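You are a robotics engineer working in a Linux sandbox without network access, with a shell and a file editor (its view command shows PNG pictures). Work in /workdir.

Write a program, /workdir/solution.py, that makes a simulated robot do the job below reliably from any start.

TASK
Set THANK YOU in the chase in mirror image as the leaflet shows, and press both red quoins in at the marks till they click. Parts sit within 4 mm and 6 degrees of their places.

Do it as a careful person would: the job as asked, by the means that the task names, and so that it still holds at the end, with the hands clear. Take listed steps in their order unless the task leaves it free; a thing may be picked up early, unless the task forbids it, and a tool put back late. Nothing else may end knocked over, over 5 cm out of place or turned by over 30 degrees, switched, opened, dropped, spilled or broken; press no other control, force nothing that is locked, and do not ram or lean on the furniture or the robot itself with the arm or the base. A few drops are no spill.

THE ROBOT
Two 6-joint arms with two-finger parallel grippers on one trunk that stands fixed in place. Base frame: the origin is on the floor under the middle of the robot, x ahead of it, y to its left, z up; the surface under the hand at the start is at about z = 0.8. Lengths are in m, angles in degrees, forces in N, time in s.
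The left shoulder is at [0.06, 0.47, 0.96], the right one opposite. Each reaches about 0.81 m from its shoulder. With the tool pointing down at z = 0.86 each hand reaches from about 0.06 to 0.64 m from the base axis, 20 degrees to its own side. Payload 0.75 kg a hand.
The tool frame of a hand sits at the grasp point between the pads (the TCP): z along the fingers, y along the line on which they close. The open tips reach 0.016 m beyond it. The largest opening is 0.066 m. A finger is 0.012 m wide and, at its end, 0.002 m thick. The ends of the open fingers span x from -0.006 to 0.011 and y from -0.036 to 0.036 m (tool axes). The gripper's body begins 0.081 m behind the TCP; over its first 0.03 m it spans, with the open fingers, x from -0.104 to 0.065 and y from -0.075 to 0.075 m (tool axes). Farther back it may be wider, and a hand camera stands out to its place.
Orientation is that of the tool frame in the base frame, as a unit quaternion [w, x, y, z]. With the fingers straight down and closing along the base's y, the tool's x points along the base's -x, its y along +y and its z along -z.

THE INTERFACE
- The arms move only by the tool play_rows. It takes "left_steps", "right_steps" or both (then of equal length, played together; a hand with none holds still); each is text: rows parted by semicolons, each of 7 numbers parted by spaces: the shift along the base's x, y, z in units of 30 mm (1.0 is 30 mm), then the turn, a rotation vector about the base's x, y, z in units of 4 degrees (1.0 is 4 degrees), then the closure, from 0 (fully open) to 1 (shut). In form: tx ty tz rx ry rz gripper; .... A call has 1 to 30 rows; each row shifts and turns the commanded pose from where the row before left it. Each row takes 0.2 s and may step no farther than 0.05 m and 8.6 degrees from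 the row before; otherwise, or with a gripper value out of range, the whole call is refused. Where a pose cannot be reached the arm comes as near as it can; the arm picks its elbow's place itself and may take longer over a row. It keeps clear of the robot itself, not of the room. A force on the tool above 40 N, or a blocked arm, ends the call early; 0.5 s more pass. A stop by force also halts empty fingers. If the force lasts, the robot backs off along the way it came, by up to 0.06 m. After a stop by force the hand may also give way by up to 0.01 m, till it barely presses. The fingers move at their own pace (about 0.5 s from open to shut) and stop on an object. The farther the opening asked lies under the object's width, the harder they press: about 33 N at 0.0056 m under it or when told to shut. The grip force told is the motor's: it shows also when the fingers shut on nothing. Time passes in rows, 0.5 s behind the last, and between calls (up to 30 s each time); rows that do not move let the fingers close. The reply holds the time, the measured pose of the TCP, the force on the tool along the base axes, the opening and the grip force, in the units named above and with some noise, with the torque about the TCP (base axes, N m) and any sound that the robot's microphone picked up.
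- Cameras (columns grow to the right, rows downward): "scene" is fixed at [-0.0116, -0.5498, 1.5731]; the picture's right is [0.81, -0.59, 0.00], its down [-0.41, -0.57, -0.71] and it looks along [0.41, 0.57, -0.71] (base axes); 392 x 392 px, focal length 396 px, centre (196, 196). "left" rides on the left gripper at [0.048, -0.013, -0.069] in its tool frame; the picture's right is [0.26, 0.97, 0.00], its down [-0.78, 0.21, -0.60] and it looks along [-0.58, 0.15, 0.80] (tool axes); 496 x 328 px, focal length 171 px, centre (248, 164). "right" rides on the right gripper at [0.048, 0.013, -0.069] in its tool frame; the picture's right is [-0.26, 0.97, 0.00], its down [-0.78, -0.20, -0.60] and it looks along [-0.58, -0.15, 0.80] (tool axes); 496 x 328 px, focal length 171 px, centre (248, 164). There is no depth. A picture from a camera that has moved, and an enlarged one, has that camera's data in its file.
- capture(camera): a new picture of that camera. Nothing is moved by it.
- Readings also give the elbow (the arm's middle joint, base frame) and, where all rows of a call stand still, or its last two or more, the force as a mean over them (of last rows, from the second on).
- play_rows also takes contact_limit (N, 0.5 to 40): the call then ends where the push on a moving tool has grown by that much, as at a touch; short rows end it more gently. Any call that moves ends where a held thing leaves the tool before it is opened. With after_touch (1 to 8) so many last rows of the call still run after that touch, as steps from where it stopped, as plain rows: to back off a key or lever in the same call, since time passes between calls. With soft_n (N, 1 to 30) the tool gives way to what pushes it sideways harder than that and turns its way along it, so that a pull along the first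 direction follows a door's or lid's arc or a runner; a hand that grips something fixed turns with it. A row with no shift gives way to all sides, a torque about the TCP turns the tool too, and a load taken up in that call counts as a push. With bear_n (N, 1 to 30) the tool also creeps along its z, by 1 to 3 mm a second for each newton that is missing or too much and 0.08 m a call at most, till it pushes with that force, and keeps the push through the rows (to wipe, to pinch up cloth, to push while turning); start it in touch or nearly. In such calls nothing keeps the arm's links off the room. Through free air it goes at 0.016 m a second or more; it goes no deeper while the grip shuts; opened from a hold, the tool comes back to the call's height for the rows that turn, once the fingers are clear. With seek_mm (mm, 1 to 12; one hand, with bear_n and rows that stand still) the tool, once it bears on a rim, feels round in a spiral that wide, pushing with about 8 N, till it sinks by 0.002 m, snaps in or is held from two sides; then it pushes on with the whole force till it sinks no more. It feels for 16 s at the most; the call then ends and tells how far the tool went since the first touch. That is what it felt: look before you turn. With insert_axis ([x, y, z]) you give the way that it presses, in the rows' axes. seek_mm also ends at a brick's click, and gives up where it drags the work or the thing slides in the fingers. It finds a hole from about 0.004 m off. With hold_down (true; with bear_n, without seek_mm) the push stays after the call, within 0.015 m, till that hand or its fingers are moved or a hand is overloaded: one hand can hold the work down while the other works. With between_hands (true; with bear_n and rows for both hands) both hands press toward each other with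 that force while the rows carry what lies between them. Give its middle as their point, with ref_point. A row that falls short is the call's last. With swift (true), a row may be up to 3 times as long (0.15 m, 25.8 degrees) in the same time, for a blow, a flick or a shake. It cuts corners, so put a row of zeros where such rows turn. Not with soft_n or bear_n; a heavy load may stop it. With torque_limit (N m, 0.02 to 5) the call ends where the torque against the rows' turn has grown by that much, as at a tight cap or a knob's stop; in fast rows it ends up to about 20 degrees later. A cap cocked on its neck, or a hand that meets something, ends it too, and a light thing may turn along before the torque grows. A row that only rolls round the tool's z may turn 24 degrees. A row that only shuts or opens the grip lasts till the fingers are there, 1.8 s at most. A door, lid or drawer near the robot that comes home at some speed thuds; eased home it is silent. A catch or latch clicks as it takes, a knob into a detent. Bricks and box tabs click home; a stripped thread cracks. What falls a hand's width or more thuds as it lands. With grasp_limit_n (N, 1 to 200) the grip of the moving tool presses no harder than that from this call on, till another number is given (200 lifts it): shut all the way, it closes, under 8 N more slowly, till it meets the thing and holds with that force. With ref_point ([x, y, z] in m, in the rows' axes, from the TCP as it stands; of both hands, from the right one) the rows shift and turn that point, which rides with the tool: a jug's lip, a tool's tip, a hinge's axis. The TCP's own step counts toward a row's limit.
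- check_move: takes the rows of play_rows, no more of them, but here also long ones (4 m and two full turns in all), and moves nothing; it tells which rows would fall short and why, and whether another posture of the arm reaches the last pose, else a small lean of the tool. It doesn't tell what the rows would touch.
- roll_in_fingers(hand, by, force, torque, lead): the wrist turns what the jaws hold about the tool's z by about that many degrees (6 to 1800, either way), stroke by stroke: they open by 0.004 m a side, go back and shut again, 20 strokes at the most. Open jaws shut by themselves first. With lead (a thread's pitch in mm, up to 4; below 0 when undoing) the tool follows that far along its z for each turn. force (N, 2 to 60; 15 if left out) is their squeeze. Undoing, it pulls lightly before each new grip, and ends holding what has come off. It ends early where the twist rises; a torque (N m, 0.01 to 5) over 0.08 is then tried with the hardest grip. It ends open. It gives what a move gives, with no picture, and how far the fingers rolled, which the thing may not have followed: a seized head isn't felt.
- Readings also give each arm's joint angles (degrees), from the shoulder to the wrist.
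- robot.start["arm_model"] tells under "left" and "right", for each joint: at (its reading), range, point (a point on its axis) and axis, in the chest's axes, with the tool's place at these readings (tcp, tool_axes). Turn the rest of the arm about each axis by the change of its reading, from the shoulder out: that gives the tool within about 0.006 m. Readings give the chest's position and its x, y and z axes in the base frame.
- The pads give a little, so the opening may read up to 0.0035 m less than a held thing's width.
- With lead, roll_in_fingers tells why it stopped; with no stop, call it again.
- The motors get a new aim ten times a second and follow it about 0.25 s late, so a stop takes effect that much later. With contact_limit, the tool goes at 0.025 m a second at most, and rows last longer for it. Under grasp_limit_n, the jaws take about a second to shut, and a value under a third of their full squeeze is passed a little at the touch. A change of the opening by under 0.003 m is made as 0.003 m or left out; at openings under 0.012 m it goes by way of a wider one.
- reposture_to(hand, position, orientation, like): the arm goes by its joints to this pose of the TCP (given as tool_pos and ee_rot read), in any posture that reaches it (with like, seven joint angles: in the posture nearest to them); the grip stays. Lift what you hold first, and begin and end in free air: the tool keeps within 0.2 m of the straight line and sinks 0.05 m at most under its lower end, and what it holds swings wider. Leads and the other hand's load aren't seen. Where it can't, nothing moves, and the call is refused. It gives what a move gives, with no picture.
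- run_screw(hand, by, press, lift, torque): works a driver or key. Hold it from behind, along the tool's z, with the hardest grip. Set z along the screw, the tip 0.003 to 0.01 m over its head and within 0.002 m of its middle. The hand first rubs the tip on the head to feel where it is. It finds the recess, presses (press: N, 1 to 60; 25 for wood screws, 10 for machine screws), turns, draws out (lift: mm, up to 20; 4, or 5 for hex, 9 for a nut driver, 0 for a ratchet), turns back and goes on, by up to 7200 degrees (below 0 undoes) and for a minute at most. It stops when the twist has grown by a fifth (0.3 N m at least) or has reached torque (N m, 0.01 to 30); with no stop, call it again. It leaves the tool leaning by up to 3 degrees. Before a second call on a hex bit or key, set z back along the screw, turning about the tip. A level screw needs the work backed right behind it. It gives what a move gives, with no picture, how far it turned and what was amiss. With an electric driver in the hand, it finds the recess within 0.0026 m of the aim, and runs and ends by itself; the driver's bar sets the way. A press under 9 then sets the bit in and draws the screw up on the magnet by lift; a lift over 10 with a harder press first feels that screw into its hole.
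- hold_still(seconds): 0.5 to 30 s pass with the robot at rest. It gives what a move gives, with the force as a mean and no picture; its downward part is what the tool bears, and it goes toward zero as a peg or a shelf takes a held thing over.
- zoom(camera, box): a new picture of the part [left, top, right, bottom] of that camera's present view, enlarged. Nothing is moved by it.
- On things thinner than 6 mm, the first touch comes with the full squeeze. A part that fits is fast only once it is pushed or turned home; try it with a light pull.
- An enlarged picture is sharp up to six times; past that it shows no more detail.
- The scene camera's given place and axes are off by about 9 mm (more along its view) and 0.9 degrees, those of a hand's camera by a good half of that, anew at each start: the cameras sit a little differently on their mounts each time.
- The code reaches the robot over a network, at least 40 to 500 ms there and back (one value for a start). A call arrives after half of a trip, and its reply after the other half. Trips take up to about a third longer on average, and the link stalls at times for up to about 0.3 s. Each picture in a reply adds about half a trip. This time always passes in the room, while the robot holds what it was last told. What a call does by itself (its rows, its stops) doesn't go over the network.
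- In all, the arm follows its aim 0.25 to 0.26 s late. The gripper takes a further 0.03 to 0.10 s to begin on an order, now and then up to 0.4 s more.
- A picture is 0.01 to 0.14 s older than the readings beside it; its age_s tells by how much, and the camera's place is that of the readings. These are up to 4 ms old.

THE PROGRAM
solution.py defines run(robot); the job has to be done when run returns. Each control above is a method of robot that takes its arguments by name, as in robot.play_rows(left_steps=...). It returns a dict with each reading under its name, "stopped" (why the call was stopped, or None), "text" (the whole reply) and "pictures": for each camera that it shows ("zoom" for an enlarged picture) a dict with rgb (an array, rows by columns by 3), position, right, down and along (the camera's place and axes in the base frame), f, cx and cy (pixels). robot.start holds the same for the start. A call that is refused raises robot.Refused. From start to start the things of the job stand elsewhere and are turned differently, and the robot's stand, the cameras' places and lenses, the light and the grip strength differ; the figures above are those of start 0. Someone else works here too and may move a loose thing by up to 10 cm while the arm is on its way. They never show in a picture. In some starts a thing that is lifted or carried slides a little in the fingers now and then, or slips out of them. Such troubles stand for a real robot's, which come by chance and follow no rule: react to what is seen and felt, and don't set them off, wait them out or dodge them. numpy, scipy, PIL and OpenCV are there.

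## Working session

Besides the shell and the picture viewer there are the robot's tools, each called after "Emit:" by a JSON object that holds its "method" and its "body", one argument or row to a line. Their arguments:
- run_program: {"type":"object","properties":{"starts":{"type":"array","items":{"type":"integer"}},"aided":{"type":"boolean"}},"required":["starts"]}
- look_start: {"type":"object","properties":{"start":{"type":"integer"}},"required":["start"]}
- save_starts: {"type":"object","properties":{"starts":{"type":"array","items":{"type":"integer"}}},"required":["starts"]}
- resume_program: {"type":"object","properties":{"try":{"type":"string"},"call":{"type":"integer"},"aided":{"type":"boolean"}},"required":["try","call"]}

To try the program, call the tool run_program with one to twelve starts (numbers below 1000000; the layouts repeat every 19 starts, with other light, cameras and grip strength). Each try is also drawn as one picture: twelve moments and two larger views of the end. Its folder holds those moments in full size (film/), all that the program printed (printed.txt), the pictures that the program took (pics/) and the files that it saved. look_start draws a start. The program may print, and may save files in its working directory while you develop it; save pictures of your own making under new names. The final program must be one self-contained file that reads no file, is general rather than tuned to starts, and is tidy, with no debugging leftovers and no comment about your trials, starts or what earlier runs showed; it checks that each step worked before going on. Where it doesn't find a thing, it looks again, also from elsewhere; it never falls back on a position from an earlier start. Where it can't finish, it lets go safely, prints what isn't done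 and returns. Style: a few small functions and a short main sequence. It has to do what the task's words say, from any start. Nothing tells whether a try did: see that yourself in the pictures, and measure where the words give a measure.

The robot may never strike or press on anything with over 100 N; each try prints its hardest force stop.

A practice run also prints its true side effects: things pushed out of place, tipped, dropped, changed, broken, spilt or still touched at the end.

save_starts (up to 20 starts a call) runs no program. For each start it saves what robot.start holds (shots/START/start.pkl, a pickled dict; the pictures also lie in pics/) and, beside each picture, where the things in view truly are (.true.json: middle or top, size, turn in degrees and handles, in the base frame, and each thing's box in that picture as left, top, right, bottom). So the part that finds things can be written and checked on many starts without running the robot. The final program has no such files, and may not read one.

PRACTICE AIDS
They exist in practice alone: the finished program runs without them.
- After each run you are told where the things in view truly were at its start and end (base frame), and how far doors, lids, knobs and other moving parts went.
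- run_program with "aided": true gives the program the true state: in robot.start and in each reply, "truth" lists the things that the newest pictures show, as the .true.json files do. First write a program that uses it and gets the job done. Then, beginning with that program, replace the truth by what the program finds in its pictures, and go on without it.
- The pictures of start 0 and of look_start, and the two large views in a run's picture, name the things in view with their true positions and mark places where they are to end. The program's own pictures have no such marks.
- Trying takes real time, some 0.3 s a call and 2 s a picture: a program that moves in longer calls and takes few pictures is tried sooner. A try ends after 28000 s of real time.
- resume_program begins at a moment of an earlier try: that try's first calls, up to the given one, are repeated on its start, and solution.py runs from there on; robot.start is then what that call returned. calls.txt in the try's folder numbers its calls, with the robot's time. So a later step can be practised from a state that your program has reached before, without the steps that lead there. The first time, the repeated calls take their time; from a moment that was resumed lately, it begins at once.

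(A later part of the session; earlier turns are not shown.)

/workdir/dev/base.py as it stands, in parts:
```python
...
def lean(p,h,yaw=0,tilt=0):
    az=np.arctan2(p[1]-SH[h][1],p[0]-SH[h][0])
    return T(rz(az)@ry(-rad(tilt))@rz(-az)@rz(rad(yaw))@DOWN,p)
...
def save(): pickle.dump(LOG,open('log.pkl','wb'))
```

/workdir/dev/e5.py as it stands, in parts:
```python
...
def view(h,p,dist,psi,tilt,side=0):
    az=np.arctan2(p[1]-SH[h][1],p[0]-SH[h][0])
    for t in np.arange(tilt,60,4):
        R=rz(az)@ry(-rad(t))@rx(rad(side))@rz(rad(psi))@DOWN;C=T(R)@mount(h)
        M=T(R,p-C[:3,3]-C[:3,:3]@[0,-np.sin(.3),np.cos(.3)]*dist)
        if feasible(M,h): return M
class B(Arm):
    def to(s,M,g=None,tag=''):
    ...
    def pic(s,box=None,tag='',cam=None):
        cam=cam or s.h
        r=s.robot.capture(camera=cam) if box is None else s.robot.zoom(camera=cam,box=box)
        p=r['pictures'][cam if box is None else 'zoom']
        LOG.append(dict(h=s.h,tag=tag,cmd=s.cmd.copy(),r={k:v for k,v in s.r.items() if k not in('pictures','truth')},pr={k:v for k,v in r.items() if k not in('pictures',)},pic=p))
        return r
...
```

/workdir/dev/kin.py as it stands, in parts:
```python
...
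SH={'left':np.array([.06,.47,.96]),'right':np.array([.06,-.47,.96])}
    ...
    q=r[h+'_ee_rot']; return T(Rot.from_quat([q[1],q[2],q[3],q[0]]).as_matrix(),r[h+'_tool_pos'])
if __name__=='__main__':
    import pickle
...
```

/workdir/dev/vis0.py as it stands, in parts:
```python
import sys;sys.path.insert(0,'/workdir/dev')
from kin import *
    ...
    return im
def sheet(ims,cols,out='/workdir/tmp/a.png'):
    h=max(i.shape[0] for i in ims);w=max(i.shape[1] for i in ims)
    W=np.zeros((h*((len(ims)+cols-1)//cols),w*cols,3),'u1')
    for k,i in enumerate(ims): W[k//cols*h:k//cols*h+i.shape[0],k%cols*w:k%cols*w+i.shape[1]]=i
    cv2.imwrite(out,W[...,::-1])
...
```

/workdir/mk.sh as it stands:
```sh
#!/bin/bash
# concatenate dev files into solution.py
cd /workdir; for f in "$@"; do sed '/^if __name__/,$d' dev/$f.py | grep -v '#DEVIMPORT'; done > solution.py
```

Emit:
{"method": "run_program", "body": {
  "starts": [100,101,102,103,104,105,106,107,108,109,110,111],
  "aided": true
}}

```text
start 100: the program ran to its end; ended at 80 s after 51 calls; force stops 0; side effects: none; picture: runs/011_start100/film.png
truly, at the start (base frame, m): printing chase middle [0.417, 0.099, 0.809], turned -89.0 degrees; letter t block middle [0.46, 0.526, 0.82], turned 8.0 degrees; letter h block middle [0.421, 0.458, 0.82], turned -82.0 degrees; letter a block middle [0.379, 0.523, 0.82], turned -127.0 degrees; letter n block middle [0.471, 0.382, 0.82], turned -164.0 degrees; letter k block middle [0.476, 0.328, 0.82], turned -15.0 degrees; heart block middle [0.3, 0.504, 0.813], turned 86.0 degrees; letter y block middle [0.329, 0.347, 0.82], turned 135.0 degrees; letter o block middle [0.421, 0.579, 0.817], turned -13.0 degrees; letter u block middle [0.377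, 0.599, 0.813], turned -107.0 degrees; heart block middle [0.353, 0.238, 0.816], turned -48.0 degrees; long side stick middle [0.427, -0.041, 0.817], turned -1.0 degrees; long side stick middle [0.424, -0.241, 0.817], turned -1.0 degrees; diamond border middle [0.303, -0.156, 0.806], turned -85.0 degrees; diamond border middle [0.391, -0.31, 0.82], turned 175.0 degrees; pale spacer stick middle [0.416, -0.126, 0.817], turned 48.0 degrees
truly, at the end (base frame, m): printing chase middle [0.417, 0.099, 0.809], turned -89.0 degrees; letter t block middle [0.46, 0.526, 0.82], turned 8.0 degrees; letter h block middle [0.421, 0.458, 0.82], turned -82.0 degrees; letter a block middle [0.379, 0.523, 0.82], turned -127.0 degrees; letter n block middle [0.471, 0.382, 0.82], turned -164.0 degrees; letter k block middle [0.476, 0.328, 0.82], turned -15.0 degrees; heart block middle [0.3, 0.504, 0.813], turned 86.0 degrees; letter y block middle [0.329, 0.347, 0.82], turned 135.0 degrees; letter o block middle [0.421, 0.579, 0.817], turned -13.0 degrees; letter u block middle [0.377, 0.599, 0.813], turned -107.0 degrees; heart block middle [0.353, 0.238, 0.816], turned -48.0 degrees; long side stick middle [0.427, -0.041, 0.817], turned -1.0 degrees; long side stick middle [0.424, -0.241, 0.817], turned -1.0 degrees; diamond border middle [0.303, -0.156, 0.806], turned -85.0 degrees; diamond border middle [0.391, -0.31, 0.82], turned 175.0 degrees; pale spacer stick middle [0.416, -0.126, 0.817], turned 48.0 degrees
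real 105.02726578712463

start 101: the program ran to its end; ended at 86 s after 51 calls; force stops 0; side effects: none; picture: runs/011_start101/film.png
truly, at the start (base frame, m): printing chase middle [0.475, 0.171, 0.809], turned 89.0 degrees; letter t block middle [0.471, 0.446, 0.82], turned -86.0 degrees; letter h block middle [0.5, 0.549, 0.82], turned -133.0 degrees; letter a block middle [0.596, 0.46, 0.817], turned -162.0 degrees; letter n block middle [0.42, 0.376, 0.82], turned -97.0 degrees; letter k block middle [0.439, 0.517, 0.82], turned -133.0 degrees; heart block middle [0.467, 0.634, 0.816], turned -136.0 degrees; letter y block middle [0.532, 0.456, 0.82], turned 135.0 degrees; letter o block middle [0.472, 0.324, 0.82], turned 178.0 degrees; letter u block middle [0.595, 0.515, 0.817], turned -136.0 degrees; heart block middle [0.412, 0.419, 0.82], turned -90.0 degrees; long side stick middle [0.47, 0.014, 0.817], turned -3.0 degrees; long side stick middle [0.461, -0.186, 0.817], turned -3.0 degrees; diamond border middle [0.466, -0.066, 0.82], turned -3.0 degrees; diamond border middle [0.565, -0.096, 0.82], turned -88.0 degrees; pale spacer stick middle [0.447, -0.025, 0.817], turned -173.0 degrees
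truly, at the end (base frame, m): printing chase middle [0.475, 0.171, 0.809], turned 89.0 degrees; letter t block middle [0.471, 0.446, 0.82], turned -86.0 degrees; letter h block middle [0.5, 0.549, 0.82], turned -133.0 degrees; letter a block middle [0.596, 0.46, 0.817], turned -162.0 degrees; letter n block middle [0.42, 0.376, 0.82], turned -97.0 degrees; letter k block middle [0.439, 0.517, 0.82], turned -133.0 degrees; heart block middle [0.467, 0.634, 0.816], turned -136.0 degrees; letter y block middle [0.532, 0.456, 0.82], turned 135.0 degrees; letter o block middle [0.472, 0.324, 0.82], turned 178.0 degrees; letter u block middle [0.595, 0.515, 0.817], turned -136.0 degrees; heart block middle [0.412, 0.419, 0.82], turned -90.0 degrees; long side stick middle [0.47, 0.014, 0.817], turned -3.0 degrees; long side stick middle [0.461, -0.186, 0.817], turned -3.0 degrees; diamond border middle [0.466, -0.066, 0.82], turned -3.0 degrees; diamond border middle [0.565, -0.096, 0.82], turned -88.0 degrees; pale spacer stick middle [0.447, -0.025, 0.817], turned -173.0 degrees
real 108.94431805610657

start 102: the program ran to its end; ended at 91 s after 51 calls; force stops 0; side effects: none; picture: runs/011_start102/film.png
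truly, at the start (base frame, m): printing chase middle [0.534, 0.01, 0.809], turned -89.0 degrees; letter t block middle [0.509, 0.244, 0.82], turned 8.0 degrees; letter h block middle [0.445, 0.4, 0.82], turned -27.0 degrees; letter a block middle [0.623, 0.334, 0.82], turned -118.0 degrees; letter n block middle [0.43, 0.263, 0.82], turned -74.0 degrees; letter k block middle [0.527, 0.429, 0.82], turned -90.0 degrees; heart block middle [0.45, 0.145, 0.817], turned -156.0 degrees; letter y block middle [0.645, 0.189, 0.815], turned -7.0 degrees; letter o block middle [0.53, 0.179, 0.82], turned -156.0 degrees; letter u block middle [0.529, 0.32, 0.82], turned -45.0 degrees; heart block middle [0.529, 0.473, 0.82], turned -1.0 degrees; long side stick middle [0.522, -0.127, 0.817], turned 2.0 degrees; long side stick middle [0.527, -0.327, 0.817], turned 2.0 degrees; diamond border middle [0.524, -0.207, 0.82], turned 2.0 degrees; diamond border middle [0.529, -0.407, 0.82], turned 2.0 degrees; pale spacer stick middle [0.641, -0.227, 0.809], turned -92.0 degrees
truly, at the end (base frame, m): printing chase middle [0.534, 0.01, 0.809], turned -89.0 degrees; letter t block middle [0.509, 0.244, 0.82], turned 8.0 degrees; letter h block middle [0.445, 0.4, 0.82], turned -27.0 degrees; letter a block middle [0.623, 0.334, 0.82], turned -118.0 degrees; letter n block middle [0.43, 0.263, 0.82], turned -74.0 degrees; letter k block middle [0.527, 0.429, 0.82], turned -90.0 degrees; heart block middle [0.45, 0.145, 0.817], turned -156.0 degrees; letter y block middle [0.645, 0.189, 0.815], turned -7.0 degrees; letter o block middle [0.53, 0.179, 0.82], turned -156.0 degrees; letter u block middle [0.529, 0.32, 0.82], turned -45.0 degrees; heart block middle [0.529,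 0.473, 0.82], turned -1.0 degrees; long side stick middle [0.522, -0.127, 0.817], turned 2.0 degrees; long side stick middle [0.527, -0.327, 0.817], turned 2.0 degrees; diamond border middle [0.524, -0.207, 0.82], turned 2.0 degrees; diamond border middle [0.529, -0.407, 0.82], turned 2.0 degrees; pale spacer stick middle [0.641, -0.227, 0.809], turned -92.0 degrees
real 111.62709832191467

start 103: the program ran to its end; ended at 87 s after 51 calls; force stops 0; side effects: none; picture: runs/011_start103/film.png
truly, at the start (base frame, m): printing chase middle [0.458, 0.015, 0.809], turned 174.0 degrees; letter t block middle [0.574, 0.292, 0.82], turned -40.0 degrees; letter h block middle [0.409, 0.198, 0.82], turned -3.0 degrees; letter a block middle [0.461, 0.274, 0.82], turned -19.0 degrees; letter n block middle [0.473, 0.459, 0.82], turned -24.0 degrees; letter k block middle [0.488, 0.348, 0.82], turned -94.0 degrees; heart block middle [0.509, 0.226, 0.82], turned -6.0 degrees; letter y block middle [0.4, 0.325, 0.82], turned 129.0 degrees; letter o block middle [0.505, 0.158, 0.819], turned -147.0 degrees; letter u block middle [0.609, 0.453, 0.814], turned 78.0 degrees; heart block middle [0.614, 0.239, 0.813], turned 14.0 degrees; long side stick middle [0.48, -0.13, 0.817], turned 0.0 degrees; long side stick middle [0.48, -0.33, 0.817], turned 0.0 degrees; diamond border middle [0.369, -0.309, 0.812], turned -91.0 degrees; diamond border middle [0.447, -0.446, 0.816], turned 164.0 degrees; pale spacer stick middle [0.42, -0.163, 0.817], turned -2.0 degrees
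truly, at the end (base frame, m): printing chase middle [0.458, 0.015, 0.809], turned 174.0 degrees; letter t block middle [0.574, 0.292, 0.82], turned -40.0 degrees; letter h block middle [0.409, 0.198, 0.82], turned -3.0 degrees; letter a block middle [0.461, 0.274, 0.82], turned -19.0 degrees; letter n block middle [0.473, 0.459, 0.82], turned -24.0 degrees; letter k block middle [0.488, 0.348, 0.82], turned -94.0 degrees; heart block middle [0.509, 0.226, 0.82], turned -6.0 degrees; letter y block middle [0.4, 0.325, 0.82], turned 129.0 degrees; letter o block middle [0.505, 0.158, 0.819], turned -147.0 degrees; letter u block middle [0.609, 0.453, 0.814], turned 78.0 degrees; heart block middle [0.614, 0.239, 0.813], turned 14.0 degrees; long side stick middle [0.48, -0.13, 0.817], turned 0.0 degrees; long side stick middle [0.48, -0.33, 0.817], turned 0.0 degrees; diamond border middle [0.369, -0.309, 0.812], turned -91.0 degrees; diamond border middle [0.447, -0.446, 0.816], turned 164.0 degrees; pale spacer stick middle [0.42, -0.163, 0.817], turned -2.0 degrees
real 106.57701110839844

start 104: the program ran to its end; ended at 77 s after 51 calls; force stops 0; side effects: none; picture: runs/011_start104/film.png
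truly, at the start (base frame, m): printing chase middle [0.401, 0.016, 0.809], turned -94.0 degrees; letter t block middle [0.407, 0.247, 0.82], turned 1.0 degrees; letter h block middle [0.321, 0.154, 0.817], turned -117.0 degrees; letter a block middle [0.519, 0.366, 0.82], turned 0.0 degrees; letter n block middle [0.312, 0.478, 0.816], turned 172.0 degrees; heart block middle [0.401, 0.369, 0.82], turned 104.0 degrees; letter y block middle [0.324, 0.361, 0.82], turned -84.0 degrees; letter o block middle [0.321, 0.242, 0.82], turned -42.0 degrees; letter u block middle [0.405, 0.186, 0.82], turned 38.0 degrees; heart block middle [0.35, 0.309, 0.82], turned -76.0 degrees; long side stick middle [0.432, -0.144, 0.817], turned -30.0 degrees; long side stick middle [0.43, -0.33, 0.817], turned 0.0 degrees; diamond border middle [0.43, -0.21, 0.82], turned 0.0 degrees; diamond border middle [0.469, -0.405, 0.82], turned -9.0 degrees; pale spacer stick middle [0.313, -0.184, 0.805], turned 93.0 degrees; pale spacer stick middle [0.43, -0.29, 0.817], turned 0.0 degrees
truly, at the end (base frame, m): printing chase middle [0.401, 0.016, 0.809], turned -94.0 degrees; letter t block middle [0.407, 0.247, 0.82], turned 1.0 degrees; letter h block middle [0.321, 0.154, 0.817], turned -117.0 degrees; letter a block middle [0.519, 0.366, 0.82], turned 0.0 degrees; letter n block middle [0.312, 0.478, 0.816], turned 172.0 degrees; letter k block middle [0.499, 0.442, 0.82], turned -45.0 degrees; heart block middle [0.401, 0.369, 0.82], turned 104.0 degrees; letter y block middle [0.324, 0.361, 0.82], turned -84.0 degrees; letter o block middle [0.321, 0.242, 0.82], turned -42.0 degrees; letter u block middle [0.405, 0.186, 0.82], turned 38.0 degrees; heart block middle [0.35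, 0.309, 0.82], turned -76.0 degrees; long side stick middle [0.432, -0.144, 0.817], turned -30.0 degrees; long side stick middle [0.43, -0.33, 0.817], turned 0.0 degrees; diamond border middle [0.43, -0.21, 0.82], turned 0.0 degrees; diamond border middle [0.469, -0.405, 0.82], turned -9.0 degrees; pale spacer stick middle [0.313, -0.184, 0.805], turned 93.0 degrees
real 99.10504388809204

start 105: the program ran to its end; ended at 77 s after 51 calls; force stops 0; side effects: none; picture: runs/011_start105/film.png
truly, at the start (base frame, m): printing chase middle [0.406, 0.025, 0.809], turned -89.0 degrees; letter t block middle [0.388, 0.478, 0.817], turned -9.0 degrees; letter h block middle [0.385, 0.408, 0.82], turned 54.0 degrees; letter a block middle [0.442, 0.456, 0.82], turned -6.0 degrees; letter n block middle [0.33, 0.156, 0.82], turned 24.0 degrees; letter k block middle [0.326, 0.483, 0.816], turned 126.0 degrees; heart block middle [0.524, 0.241, 0.82], turned 43.0 degrees; letter y block middle [0.349, 0.319, 0.82], turned -14.0 degrees; letter o block middle [0.443, 0.208, 0.82], turned 5.0 degrees; letter u block middle [0.48, 0.336, 0.82], turned 117.0 degrees; heart block middle [0.365, 0.239, 0.82], turned 143.0 degrees; long side stick middle [0.424, -0.142, 0.817], turned 1.0 degrees; long side stick middle [0.426, -0.342, 0.817], turned 1.0 degrees; diamond border middle [0.425, -0.222, 0.82], turned 1.0 degrees; diamond border middle [0.427, -0.422, 0.82], turned 1.0 degrees; pale spacer stick middle [0.424, -0.182, 0.817], turned 1.0 degrees
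truly, at the end (base frame, m): printing chase middle [0.406, 0.025, 0.809], turned -89.0 degrees; letter t block middle [0.388, 0.478, 0.817], turned -9.0 degrees; letter h block middle [0.385, 0.408, 0.82], turned 54.0 degrees; letter a block middle [0.442, 0.456, 0.82], turned -6.0 degrees; letter n block middle [0.33, 0.156, 0.82], turned 24.0 degrees; letter k block middle [0.326, 0.483, 0.816], turned 126.0 degrees; heart block middle [0.524, 0.241, 0.82], turned 43.0 degrees; letter y block middle [0.349, 0.319, 0.82], turned -14.0 degrees; letter o block middle [0.443, 0.208, 0.82], turned 5.0 degrees; letter u block middle [0.48, 0.336, 0.82], turned 117.0 degrees; heart block middle [0.365, 0.239, 0.82], turned 143.0 degrees; long side stick middle [0.424, -0.142, 0.817], turned 1.0 degrees; long side stick middle [0.426, -0.342, 0.817], turned 1.0 degrees; diamond border middle [0.425, -0.222, 0.82], turned 1.0 degrees; diamond border middle [0.427, -0.422, 0.82], turned 1.0 degrees; pale spacer stick middle [0.424, -0.182, 0.817], turned 1.0 degrees
real 102.3333809375763

start 106: the program ran to its end; ended at 83 s after 51 calls; force stops 0; side effects: none; picture: runs/011_start106/film.png
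truly, at the start (base frame, m): printing chase middle [0.489, 0.119, 0.809], turned -89.0 degrees; letter t block middle [0.524, 0.336, 0.82], turned 128.0 degrees; letter h block middle [0.443, 0.562, 0.82], turned 61.0 degrees; letter a block middle [0.649, 0.435, 0.815], turned 177.0 degrees; letter n block middle [0.416, 0.256, 0.816], turned -174.0 degrees; letter k block middle [0.641, 0.523, 0.819], turned 18.0 degrees; heart block middle [0.457, 0.354, 0.82], turned -66.0 degrees; letter y block middle [0.43, 0.464, 0.82], turned -160.0 degrees; letter o block middle [0.544, 0.24, 0.817], turned 4.0 degrees; letter u block middle [0.485, 0.424, 0.82], turned -150.0 degrees; heart block middle [0.539, 0.422, 0.82], turned 95.0 degrees; long side stick middle [0.53, -0.03, 0.817], turned 0.0 degrees; long side stick middle [0.595, -0.32, 0.817], turned -112.0 degrees; diamond border middle [0.486, -0.108, 0.82], turned -172.0 degrees; diamond border middle [0.507, -0.316, 0.82], turned -78.0 degrees; pale spacer stick middle [0.53, -0.07, 0.817], turned 0.0 degrees
truly, at the end (base frame, m): printing chase middle [0.489, 0.119, 0.809], turned -89.0 degrees; letter t block middle [0.524, 0.336, 0.82], turned 128.0 degrees; letter h block middle [0.443, 0.562, 0.82], turned 61.0 degrees; letter a block middle [0.649, 0.435, 0.815], turned 177.0 degrees; letter n block middle [0.416, 0.256, 0.816], turned -174.0 degrees; letter k block middle [0.641, 0.523, 0.819], turned 18.0 degrees; heart block middle [0.457, 0.354, 0.82], turned -66.0 degrees; letter y block middle [0.43, 0.464, 0.82], turned -160.0 degrees; letter o block middle [0.544, 0.24, 0.817], turned 4.0 degrees; letter u block middle [0.485, 0.424, 0.82], turned -150.0 degrees; heart block middle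 [0.539, 0.422, 0.82], turned 95.0 degrees; long side stick middle [0.53, -0.03, 0.817], turned 0.0 degrees; long side stick middle [0.595, -0.32, 0.817], turned -112.0 degrees; diamond border middle [0.486, -0.108, 0.82], turned -172.0 degrees; diamond border middle [0.507, -0.316, 0.82], turned -78.0 degrees; pale spacer stick middle [0.53, -0.07, 0.817], turned 0.0 degrees
real 107.05562734603882

start 107: the program ran to its end; ended at 81 s after 51 calls; force stops 0; side effects: none; picture: runs/011_start107/film.png
truly, at the start (base frame, m): printing chase middle [0.546, 0.014, 0.809], turned -92.0 degrees; letter t block middle [0.453, 0.22, 0.82], turned 130.0 degrees; letter h block middle [0.443, 0.385, 0.82], turned 111.0 degrees; letter a block middle [0.535, 0.149, 0.82], turned 69.0 degrees; letter n block middle [0.508, 0.305, 0.82], turned -109.0 degrees; letter k block middle [0.622, 0.315, 0.82], turned -112.0 degrees; heart block middle [0.564, 0.307, 0.82], turned 33.0 degrees; letter y block middle [0.647, 0.466, 0.816], turned -73.0 degrees; letter o block middle [0.512, 0.459, 0.82], turned -94.0 degrees; letter u block middle [0.447, 0.332, 0.82], turned 129.0 degrees; heart block middle [0.587, 0.146, 0.82], turned 11.0 degrees; long side stick middle [0.539, -0.162, 0.817], turned 1.0 degrees; long side stick middle [0.442, -0.36, 0.817], turned 97.0 degrees; diamond border middle [0.539, -0.242, 0.82], turned 1.0 degrees; diamond border middle [0.541, -0.442, 0.82], turned 1.0 degrees; pale spacer stick middle [0.539, -0.202, 0.817], turned 1.0 degrees
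truly, at the end (base frame, m): printing chase middle [0.546, 0.014, 0.809], turned -92.0 degrees; letter t block middle [0.453, 0.22, 0.82], turned 130.0 degrees; letter h block middle [0.443, 0.385, 0.82], turned 111.0 degrees; letter a block middle [0.535, 0.149, 0.82], turned 69.0 degrees; letter n block middle [0.508, 0.305, 0.82], turned -109.0 degrees; letter k block middle [0.622, 0.315, 0.82], turned -112.0 degrees; heart block middle [0.564, 0.307, 0.82], turned 33.0 degrees; letter y block middle [0.647, 0.466, 0.816], turned -73.0 degrees; letter o block middle [0.512, 0.459, 0.82], turned -94.0 degrees; letter u block middle [0.447, 0.332, 0.82], turned 129.0 degrees; heart block middle [0.587, 0.146, 0.82], turned 11.0 degrees; long side stick middle [0.539, -0.162, 0.817], turned 1.0 degrees; long side stick middle [0.442, -0.36, 0.817], turned 97.0 degrees; diamond border middle [0.539, -0.242, 0.82], turned 1.0 degrees; diamond border middle [0.541, -0.442, 0.82], turned 1.0 degrees; pale spacer stick middle [0.539, -0.202, 0.817], turned 1.0 degrees
real 107.61803460121155

start 108: the program ran to its end; ended at 81 s after 51 calls; force stops 0; side effects: none; picture: runs/011_start108/film.png
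truly, at the start (base frame, m): printing chase middle [0.525, 0.024, 0.809], turned -94.0 degrees; letter t block middle [0.527, 0.274, 0.82], turned -90.0 degrees; letter h block middle [0.419, 0.415, 0.818], turned 112.0 degrees; letter a block middle [0.64, 0.323, 0.817], turned 58.0 degrees; letter n block middle [0.412, 0.187, 0.816], turned -92.0 degrees; letter k block middle [0.492, 0.467, 0.82], turned 172.0 degrees; heart block middle [0.645, 0.396, 0.814], turned -169.0 degrees; letter y block middle [0.416, 0.281, 0.818], turned -69.0 degrees; letter o block middle [0.499, 0.338, 0.82], turned -46.0 degrees; letter u block middle [0.556, 0.368, 0.82], turned 33.0 degrees; heart block middle [0.478, 0.28, 0.82], turned -22.0 degrees; long side stick middle [0.462, -0.095, 0.806], turned -173.0 degrees; long side stick middle [0.515, -0.334, 0.817], turned 0.0 degrees; diamond border middle [0.514, -0.214, 0.82], turned 0.0 degrees; diamond border middle [0.515, -0.414, 0.82], turned 0.0 degrees; pale spacer stick middle [0.514, -0.174, 0.817], turned 0.0 degrees
truly, at the end (base frame, m): printing chase middle [0.525, 0.024, 0.809], turned -94.0 degrees; letter t block middle [0.527, 0.274, 0.82], turned -90.0 degrees; letter h block middle [0.419, 0.415, 0.818], turned 112.0 degrees; letter a block middle [0.64, 0.323, 0.817], turned 58.0 degrees; letter n block middle [0.412, 0.187, 0.816], turned -92.0 degrees; letter k block middle [0.492, 0.467, 0.82], turned 172.0 degrees; heart block middle [0.645, 0.396, 0.814], turned -169.0 degrees; letter y block middle [0.416, 0.281, 0.818], turned -69.0 degrees; letter o block middle [0.499, 0.338, 0.82], turned -46.0 degrees; letter u block middle [0.556, 0.368, 0.82], turned 33.0 degrees; heart block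 middle [0.478, 0.28, 0.82], turned -22.0 degrees; long side stick middle [0.462, -0.095, 0.806], turned -173.0 degrees; long side stick middle [0.515, -0.334, 0.817], turned 0.0 degrees; diamond border middle [0.514, -0.214, 0.82], turned 0.0 degrees; diamond border middle [0.515, -0.414, 0.82], turned 0.0 degrees; pale spacer stick middle [0.514, -0.174, 0.817], turned 0.0 degrees
real 104.11701250076294

start 109: the program ran to its end; ended at 90 s after 51 calls; force stops 0; side effects: none; picture: runs/011_start109/film.png
truly, at the start (base frame, m): printing chase middle [0.506, 0.035, 0.809], turned -91.0 degrees; letter t block middle [0.398, 0.239, 0.812], turned -173.0 degrees; letter h block middle [0.413, 0.403, 0.812], turned 179.0 degrees; letter a block middle [0.642, 0.406, 0.817], turned -86.0 degrees; letter n block middle [0.542, 0.409, 0.82], turned 143.0 degrees; letter k block middle [0.621, 0.463, 0.82], turned -40.0 degrees; heart block middle [0.521, 0.2, 0.82], turned -85.0 degrees; letter y block middle [0.449, 0.498, 0.813], turned -78.0 degrees; letter o block middle [0.583, 0.219, 0.82], turned -29.0 degrees; letter u block middle [0.482, 0.369, 0.82], turned -157.0 degrees; heart block middle [0.475, 0.297, 0.82], turned 96.0 degrees; long side stick middle [0.57, -0.121, 0.817], turned 162.0 degrees; long side stick middle [0.53, -0.33, 0.817], turned 0.0 degrees; diamond border middle [0.53, -0.21, 0.82], turned 0.0 degrees; diamond border middle [0.548, -0.458, 0.806], turned -15.0 degrees; pale spacer stick middle [0.53, -0.17, 0.817], turned 0.0 degrees
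truly, at the end (base frame, m): printing chase middle [0.506, 0.035, 0.809], turned -91.0 degrees; letter t block middle [0.398, 0.239, 0.812], turned -173.0 degrees; letter h block middle [0.413, 0.403, 0.812], turned 179.0 degrees; letter a block middle [0.642, 0.406, 0.817], turned -86.0 degrees; letter n block middle [0.542, 0.409, 0.82], turned 143.0 degrees; letter k block middle [0.621, 0.463, 0.82], turned -40.0 degrees; heart block middle [0.521, 0.2, 0.82], turned -85.0 degrees; letter y block middle [0.449, 0.498, 0.813], turned -78.0 degrees; letter o block middle [0.583, 0.219, 0.82], turned -29.0 degrees; letter u block middle [0.482, 0.369, 0.82], turned -157.0 degrees; heart block middle [0.475, 0.297, 0.82], turned 96.0 degrees; long side stick middle [0.57, -0.121, 0.817], turned 162.0 degrees; long side stick middle [0.53, -0.33, 0.817], turned 0.0 degrees; diamond border middle [0.53, -0.21, 0.82], turned 0.0 degrees; diamond border middle [0.548, -0.458, 0.806], turned -15.0 degrees; pale spacer stick middle [0.53, -0.17, 0.817], turned 0.0 degrees
real 114.84730458259583

start 110: the program ran to its end; ended at 86 s after 51 calls; force stops 0; side effects: none; picture: runs/011_start110/film.png
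truly, at the start (base frame, m): printing chase middle [0.427, -0.039, 0.809], turned -96.0 degrees; letter t block middle [0.361, 0.319, 0.82], turned 146.0 degrees; letter h block middle [0.336, 0.387, 0.82], turned 121.0 degrees; letter a block middle [0.422, 0.111, 0.82], turned -162.0 degrees; letter n block middle [0.371, 0.255, 0.82], turned 113.0 degrees; letter k block middle [0.362, 0.089, 0.817], turned 107.0 degrees; heart block middle [0.562, 0.18, 0.813], turned -164.0 degrees; letter y block middle [0.39, 0.386, 0.82], turned 168.0 degrees; letter o block middle [0.418, 0.195, 0.82], turned 3.0 degrees; letter u block middle [0.46, 0.354, 0.82], turned 171.0 degrees; heart block middle [0.49, 0.249, 0.82], turned 71.0 degrees; long side stick middle [0.415, -0.181, 0.817], turned 2.0 degrees; long side stick middle [0.423, -0.381, 0.817], turned 2.0 degrees; diamond border middle [0.418, -0.261, 0.82], turned 2.0 degrees; diamond border middle [0.453, -0.463, 0.82], turned -1.0 degrees; pale spacer stick middle [0.417, -0.221, 0.817], turned 2.0 degrees
truly, at the end (base frame, m): printing chase middle [0.427, -0.039, 0.809], turned -96.0 degrees; letter t block middle [0.361, 0.319, 0.82], turned 146.0 degrees; letter h block middle [0.336, 0.387, 0.82], turned 121.0 degrees; letter a block middle [0.422, 0.111, 0.82], turned -162.0 degrees; letter n block middle [0.371, 0.255, 0.82], turned 113.0 degrees; letter k block middle [0.362, 0.089, 0.817], turned 107.0 degrees; heart block middle [0.562, 0.18, 0.813], turned -164.0 degrees; letter y block middle [0.39, 0.386, 0.82], turned 168.0 degrees; letter o block middle [0.418, 0.195, 0.82], turned 3.0 degrees; letter u block middle [0.46, 0.354, 0.82], turned 171.0 degrees; heart block middle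 [0.49, 0.249, 0.82], turned 71.0 degrees; long side stick middle [0.415, -0.181, 0.817], turned 2.0 degrees; long side stick middle [0.423, -0.381, 0.817], turned 2.0 degrees; diamond border middle [0.418, -0.261, 0.82], turned 2.0 degrees; diamond border middle [0.453, -0.463, 0.82], turned -1.0 degrees; pale spacer stick middle [0.417, -0.221, 0.817], turned 2.0 degrees
real 114.85099196434021

start 111: the program ran to its end; ended at 88 s after 51 calls; force stops 0; side effects: none; picture: runs/011_start111/film.png
truly, at the start (base frame, m): printing chase middle [0.439, 0.051, 0.809], turned -90.0 degrees; letter t block middle [0.452, 0.376, 0.82], turned 38.0 degrees; letter h block middle [0.41, 0.288, 0.82], turned 150.0 degrees; letter a block middle [0.588, 0.229, 0.812], turned 154.0 degrees; letter n block middle [0.404, 0.204, 0.817], turned 126.0 degrees; letter k block middle [0.455, 0.516, 0.82], turned -46.0 degrees; heart block middle [0.462, 0.451, 0.82], turned -36.0 degrees; letter y block middle [0.483, 0.222, 0.82], turned -40.0 degrees; letter o block middle [0.529, 0.39, 0.82], turned -34.0 degrees; letter u block middle [0.395, 0.529, 0.82], turned 82.0 degrees; heart block middle [0.391, 0.353, 0.82], turned 163.0 degrees; long side stick middle [0.5, -0.11, 0.817], turned -174.0 degrees; long side stick middle [0.484, -0.306, 0.817], turned 4.0 degrees; diamond border middle [0.475, -0.187, 0.82], turned 4.0 degrees; diamond border middle [0.49, -0.386, 0.82], turned 4.0 degrees; pale spacer stick middle [0.381, -0.161, 0.817], turned -90.0 degrees
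truly, at the end (base frame, m): printing chase middle [0.439, 0.051, 0.809], turned -90.0 degrees; letter t block middle [0.452, 0.376, 0.82], turned 38.0 degrees; letter h block middle [0.41, 0.288, 0.82], turned 150.0 degrees; letter a block middle [0.588, 0.229, 0.812], turned 154.0 degrees; letter n block middle [0.404, 0.204, 0.817], turned 126.0 degrees; letter k block middle [0.455, 0.516, 0.82], turned -46.0 degrees; heart block middle [0.462, 0.451, 0.82], turned -36.0 degrees; letter y block middle [0.483, 0.222, 0.82], turned -40.0 degrees; letter o block middle [0.529, 0.39, 0.82], turned -34.0 degrees; letter u block middle [0.395, 0.529, 0.82], turned 82.0 degrees; heart block middle [0.391, 0.353, 0.82], turned 163.0 degrees; long side stick middle [0.5, -0.11, 0.817], turned -174.0 degrees; long side stick middle [0.484, -0.306, 0.817], turned 4.0 degrees; diamond border middle [0.475, -0.187, 0.82], turned 4.0 degrees; diamond border middle [0.49, -0.386, 0.82], turned 4.0 degrees; pale spacer stick middle [0.381, -0.161, 0.817], turned -90.0 degrees
real 111.00550365447998
```

```bash
cd /workdir
cat > dev/sh.py <<'E'
import sys;sys.path.insert(0,'/workdir/dev')
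import pickle,cv2,numpy as np
def sheet(ims,cols,out='/workdir/tmp/a.png',k=1):
    h=max(i.shape[0] for i in ims);w=max(i.shape[1] for i in ims)
    W=np.zeros((h*((len(ims)+cols-1)//cols),w*cols,3),'u1')
    for n,i in enumerate(ims): W[n//cols*h:n//cols*h+i.shape[0],n%cols*w:n%cols*w+i.shape[1]]=i
    if k!=1: W=cv2.resize(W,None,fx=k,fy=k,interpolation=cv2.INTER_AREA if k<1 else cv2.INTER_CUBIC)
    cv2.imwrite(out,W[...,::-1])
def label(im,t):
    im=np.ascontiguousarray(im).copy();cv2.putText(im,str(t),(3,13),0,.45,(255,255,0),1,cv2.LINE_AA);return im
if __name__=='__main__':
    L=pickle.load(open(sys.argv[1],'rb'));ix=eval(sys.argv[2])
    sheet([label(L[i]['pic']['rgb'],f"{i} {L[i]['tag']}") for i in ix],int(sys.argv[3]))
E
python3 dev/sh.py runs/011_start100/log.pkl "range(1,13)" 4
```

```text
(no output)
```

View /workdir/tmp/a.png

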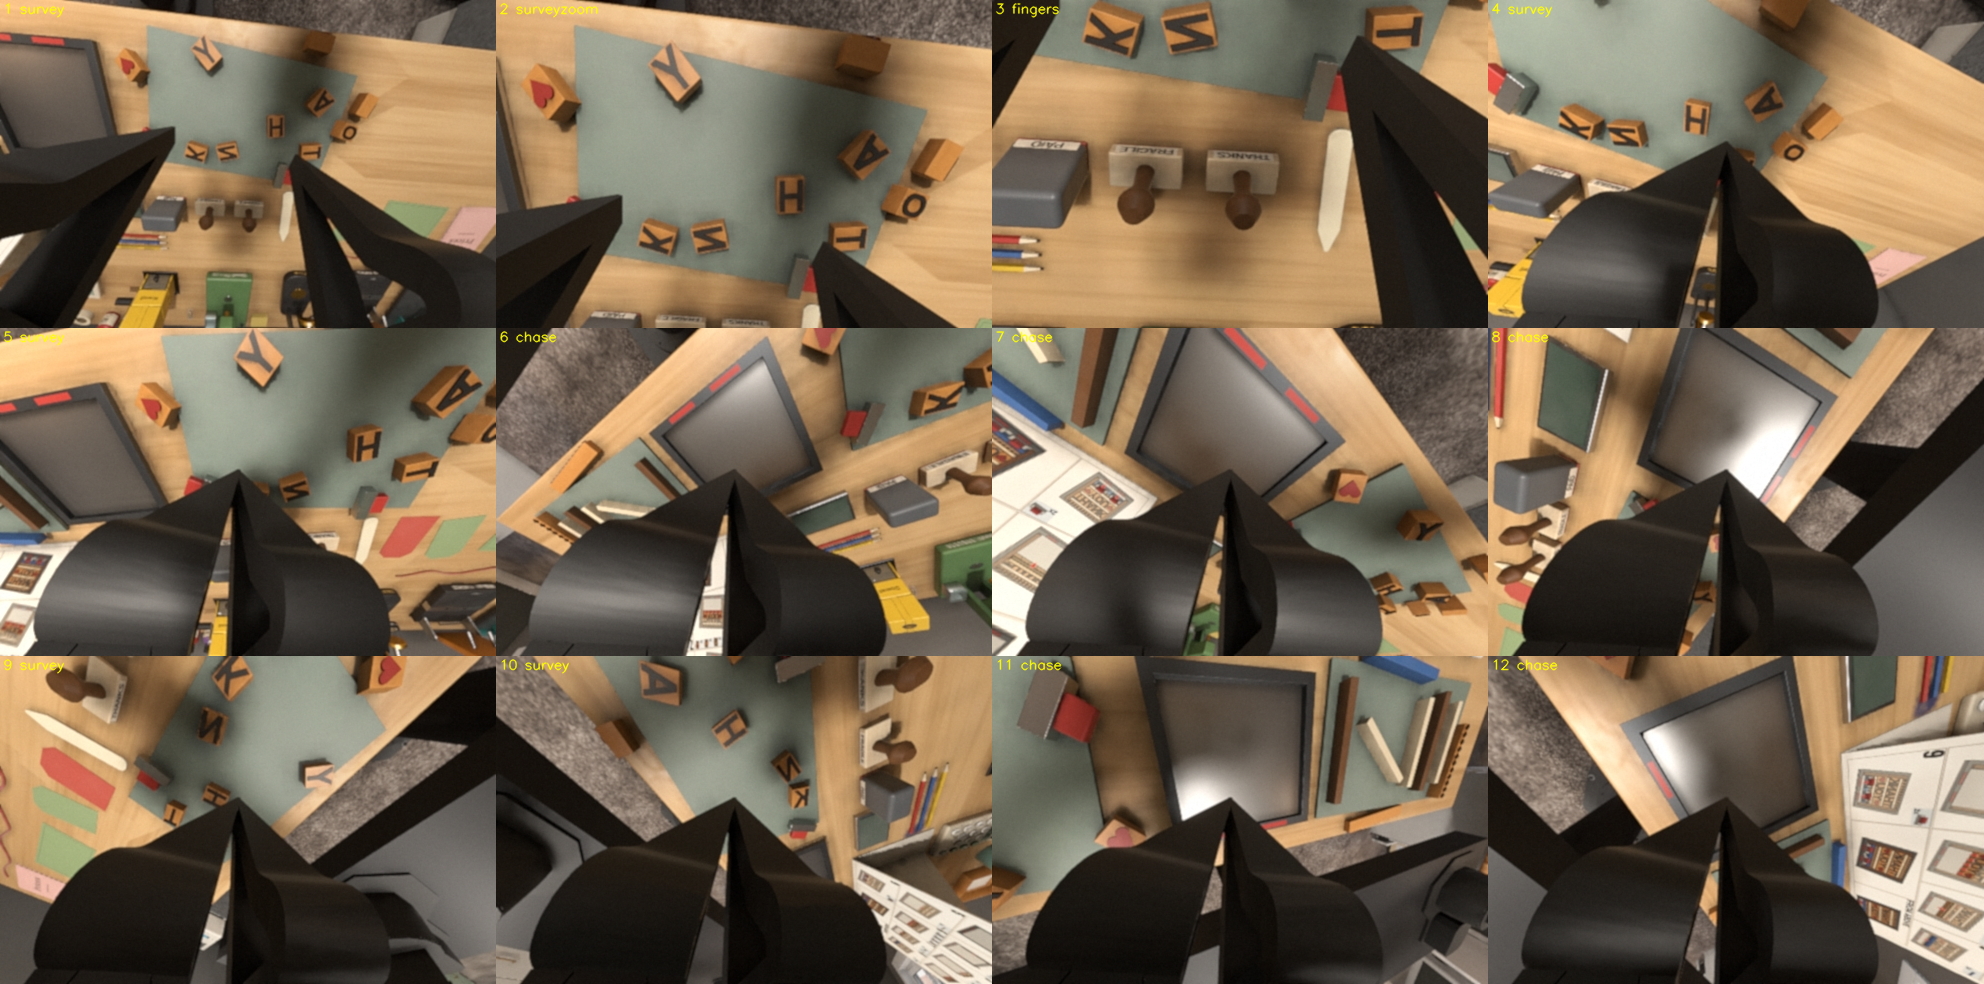

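```bash
cd /workdir && python3 - <<'E'
import sys;sys.path.insert(0,'dev')
from sh import *
ims=[]
for s in range(100,112):
    L=pickle.load(open(f'runs/011_start{s}/log.pkl','rb'))
    ims+=[label(L[2]['pic']['rgb'],s),label(L[14]['pic']['rgb'],s)]
sheet(ims,4)
E
```

```text
(no output)
```

View /workdir/tmp/a.png

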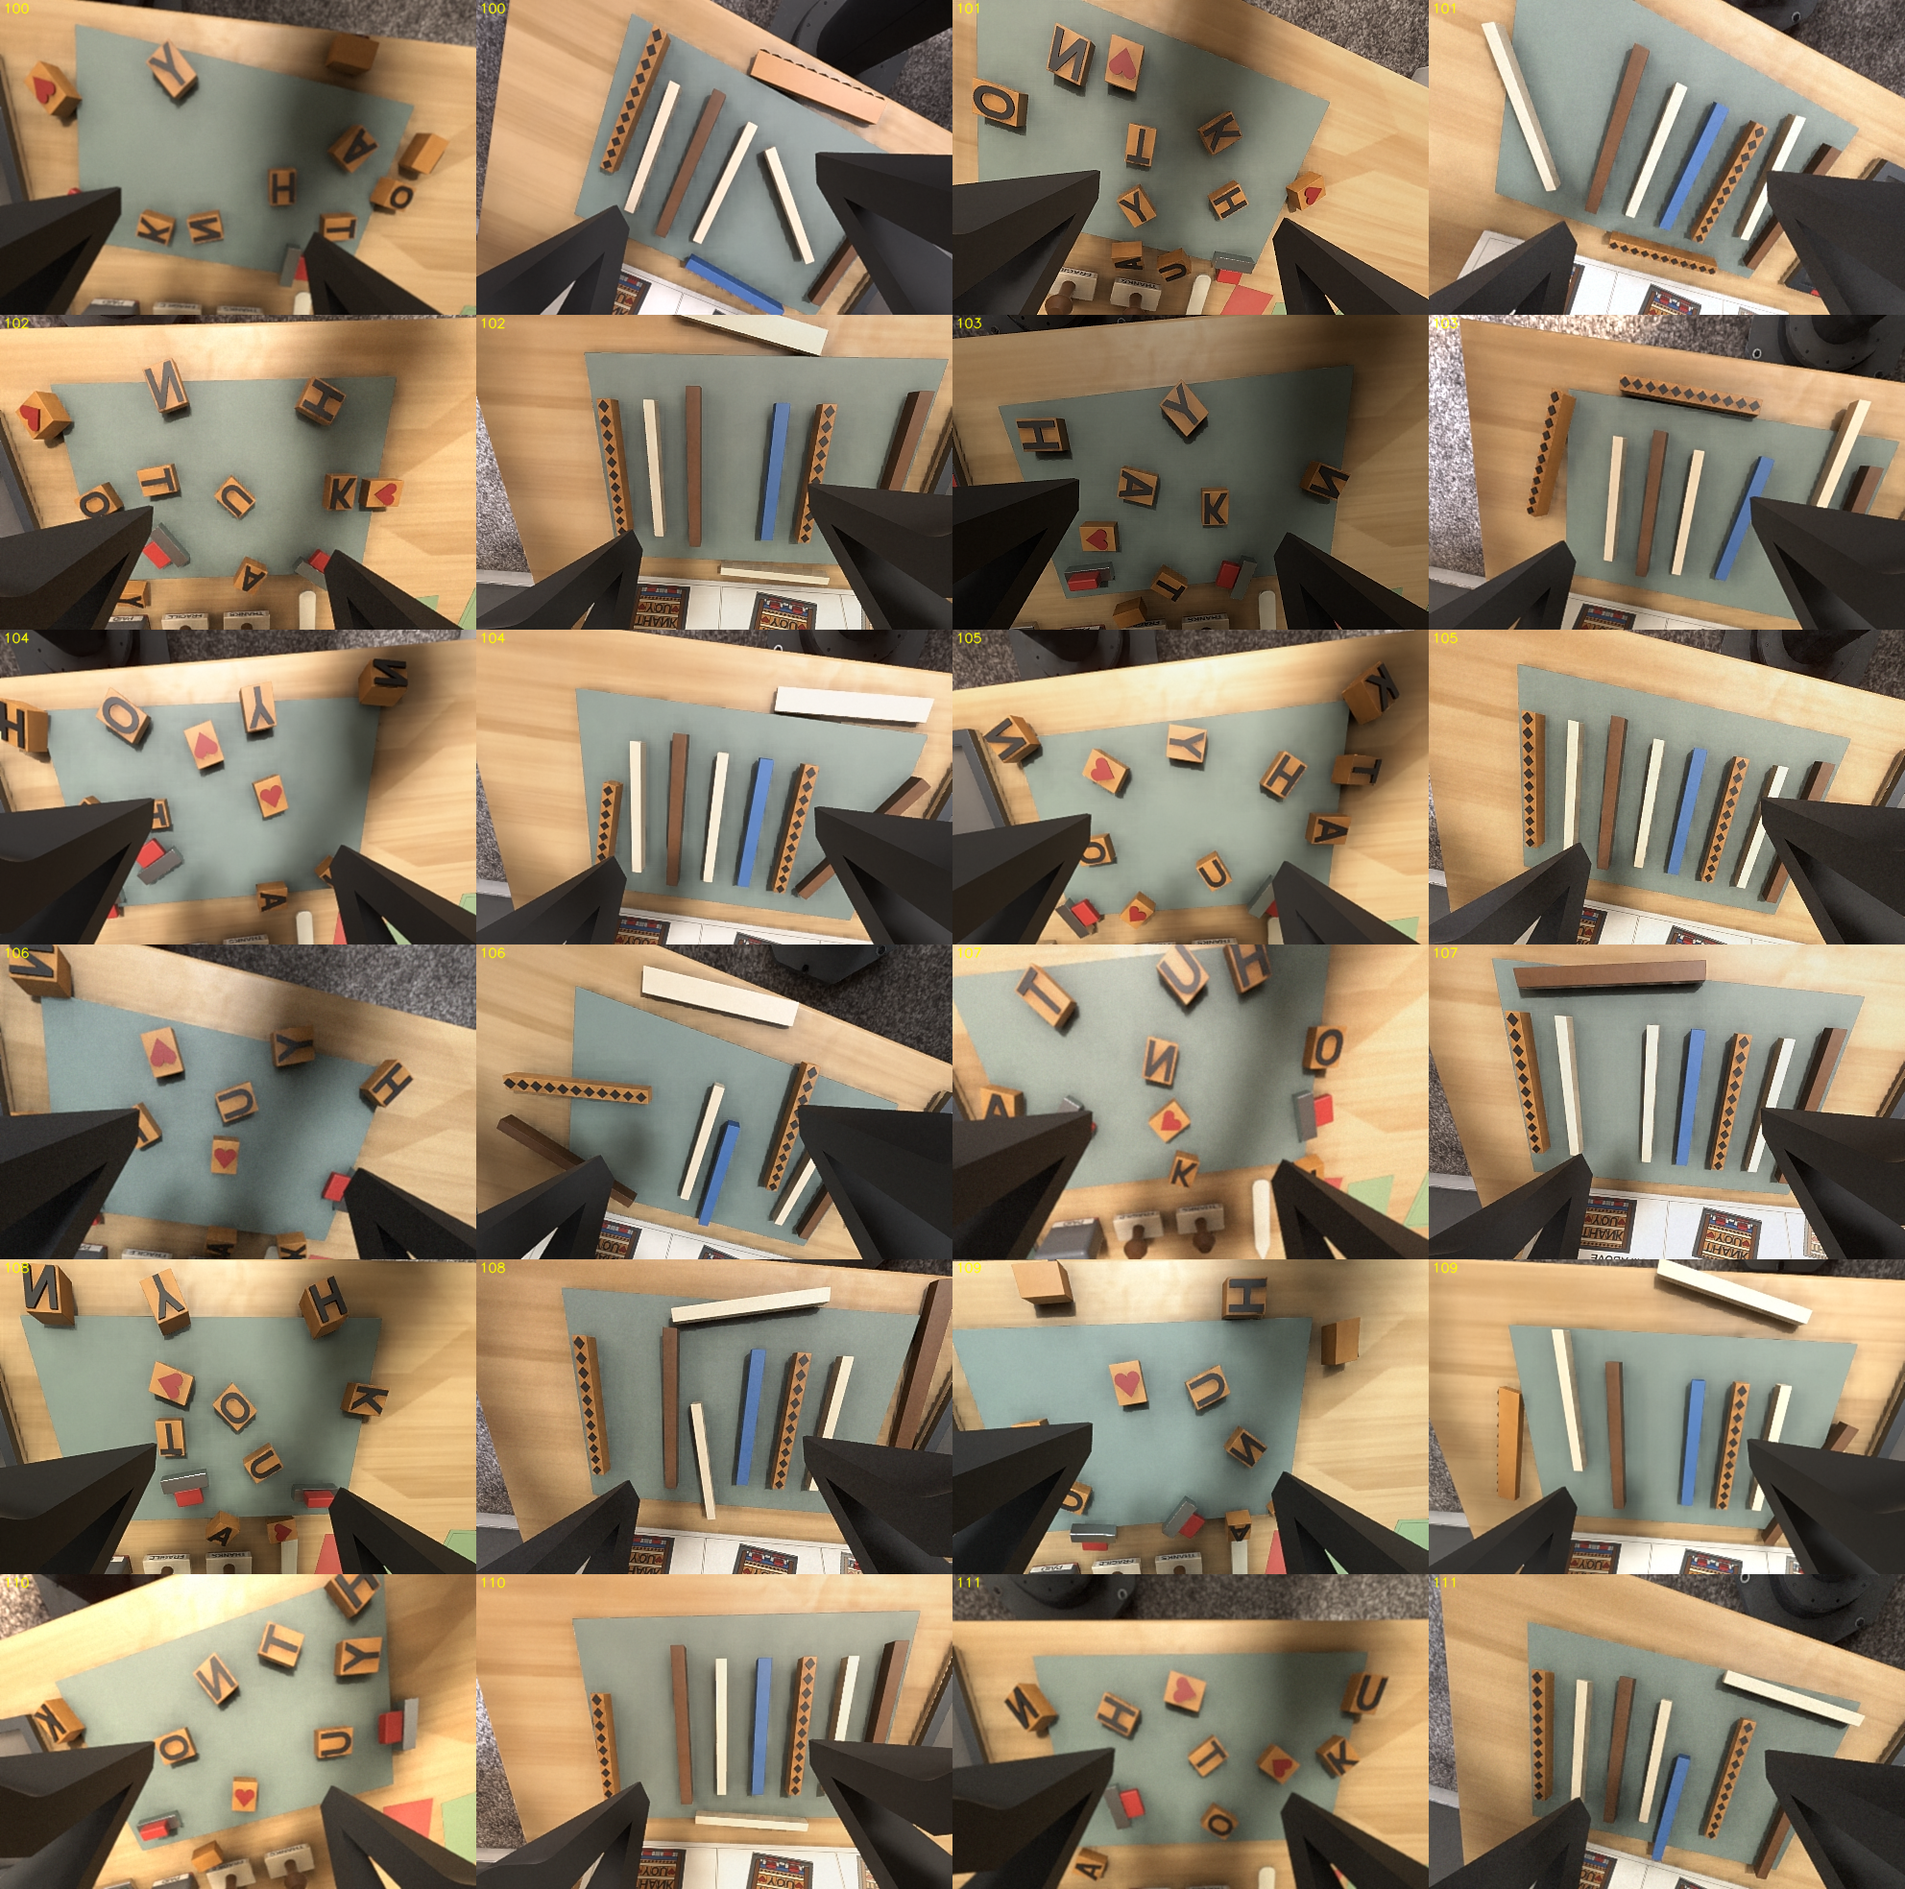

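```bash
cd /workdir && python3 - <<'E'
import sys;sys.path.insert(0,'dev')
from sh import *
L=pickle.load(open('runs/011_start108/log.pkl','rb'))
p=L[2]['pic'];k=1984/1932
for u,v in ((187,1511),(315,1515)):
    u=u*k;v=v*k-4*328
    d=np.array(p['along'])+np.array(p['right'])*(u-p['cx'])/p['f']+np.array(p['down'])*(v-p['cy'])/p['f']
    print(np.array(p['position'])+d*(.816-p['position'][2])/d[2])
print(L[2]['pr'].keys(), {k:v for k,v in p.items() if k!='rgb'})
print(L[2]['pr']['truth'][:2] if isinstance(L[2]['pr']['truth'],list) else L[2]['pr']['truth'])
E
sed -n '/^def mount/,/^def things/p' dev/e5.py > dev/b2.py
cat > dev/e6.py <<'E'
def run(robot):
    A={h:B(robot,h) for h in SH}
    park={h:lean([.3,.42*s,1.05],h) for h,s in (('left',1),('right',-1))}
    for h in A: A[h].to(park[h])
    def shot(h,p,tag,d=.13,psi=0,t=0,side=0,w=60):
        a=A[h];M=view(h,np.array(p),d,psi,t,side)
        if M is None: print('none',tag);return
        a.to(M,0,tag);a.pic([248-w*1.5,111-w,248+w*1.5,111+w],tag=tag)
    for n,p in dict(T=[.527,.274],H=[.419,.415],A=[.64,.323],N=[.412,.187],K=[.492,.467],Y=[.416,.281],O=[.499,.338],U=[.556,.368],heart=[.478,.28]).items():
        shot('left',[*p,.825],n,.15,0 if n!='A' else 140,-12 if n!='A' else 10,w=45)
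    for p in ([.588,.262,.816],[.593,.385,.816]):
        for psi,t,sd in ((0,-10,0),(90,0,0),(-90,0,0),(150,20,0),(0,20,0)): shot('left',p,'quoin',.16,psi,t,sd,w=55)
    for psi,t in ((0,20),(90,10),(150,20)): shot('left',[.499,.338,.82],'oblique',.14,psi,t,w=55)
    for p in ([.46,.09,.81],[.59,.09,.81]):
        for psi,t in ((0,10),(150,30)): shot('left',p,'corner',.16,psi,t,w=70)
    A['left'].to(park['left'])
    for p in ([.514,-.214,.82],[.514,-.254,.82]):
        for psi,t in ((0,-10),(90,0),(-90,0)): shot('right',p,'sticks',.17,psi,t,w=75)
    save()
E
./mk.sh kin base b2 e6
```

```text
[0.59588297 0.27274669 0.816     ]
[0.60573056 0.41817237 0.816     ]
dict_keys(['stopped', 'text', '1.67 times; it has an f, cx and cy of its own', 'truth']) {'position': array([0.4648, 0.3283, 1.102 ]), 'right': array([0.0196, 0.9994, 0.0287]), 'down': array([ 0.8782, -0.031 ,  0.4774]), 'along': array([ 0.478 ,  0.0159, -0.8782]), 'f': 286.3, 'cx': 248.0, 'cy': 257.7, 'age_s': 0.109}
[{'name': 'printing chase', 'centre': [0.525, 0.024, 0.809], 'size': [0.184, 0.179, 0.018], 'yaw': -94.0, 'tilt': 0, 'foot_top_z': [0.8, 0.818]}, {'name': 'letter t block', 'centre': [0.527, 0.274, 0.82], 'size': [0.025, 0.034, 0.023], 'yaw': -90.0, 'tilt': 0, 'foot_top_z': [0.808, 0.831]}]
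```

```bash
cd /workdir && sed -i 's/\[.588,.262,.816\],\[.593,.385,.816\]/[.596,.273,.816],[.606,.418,.816]/' dev/e6.py && ./mk.sh kin base b2 e6
```

```text
(no output)
```

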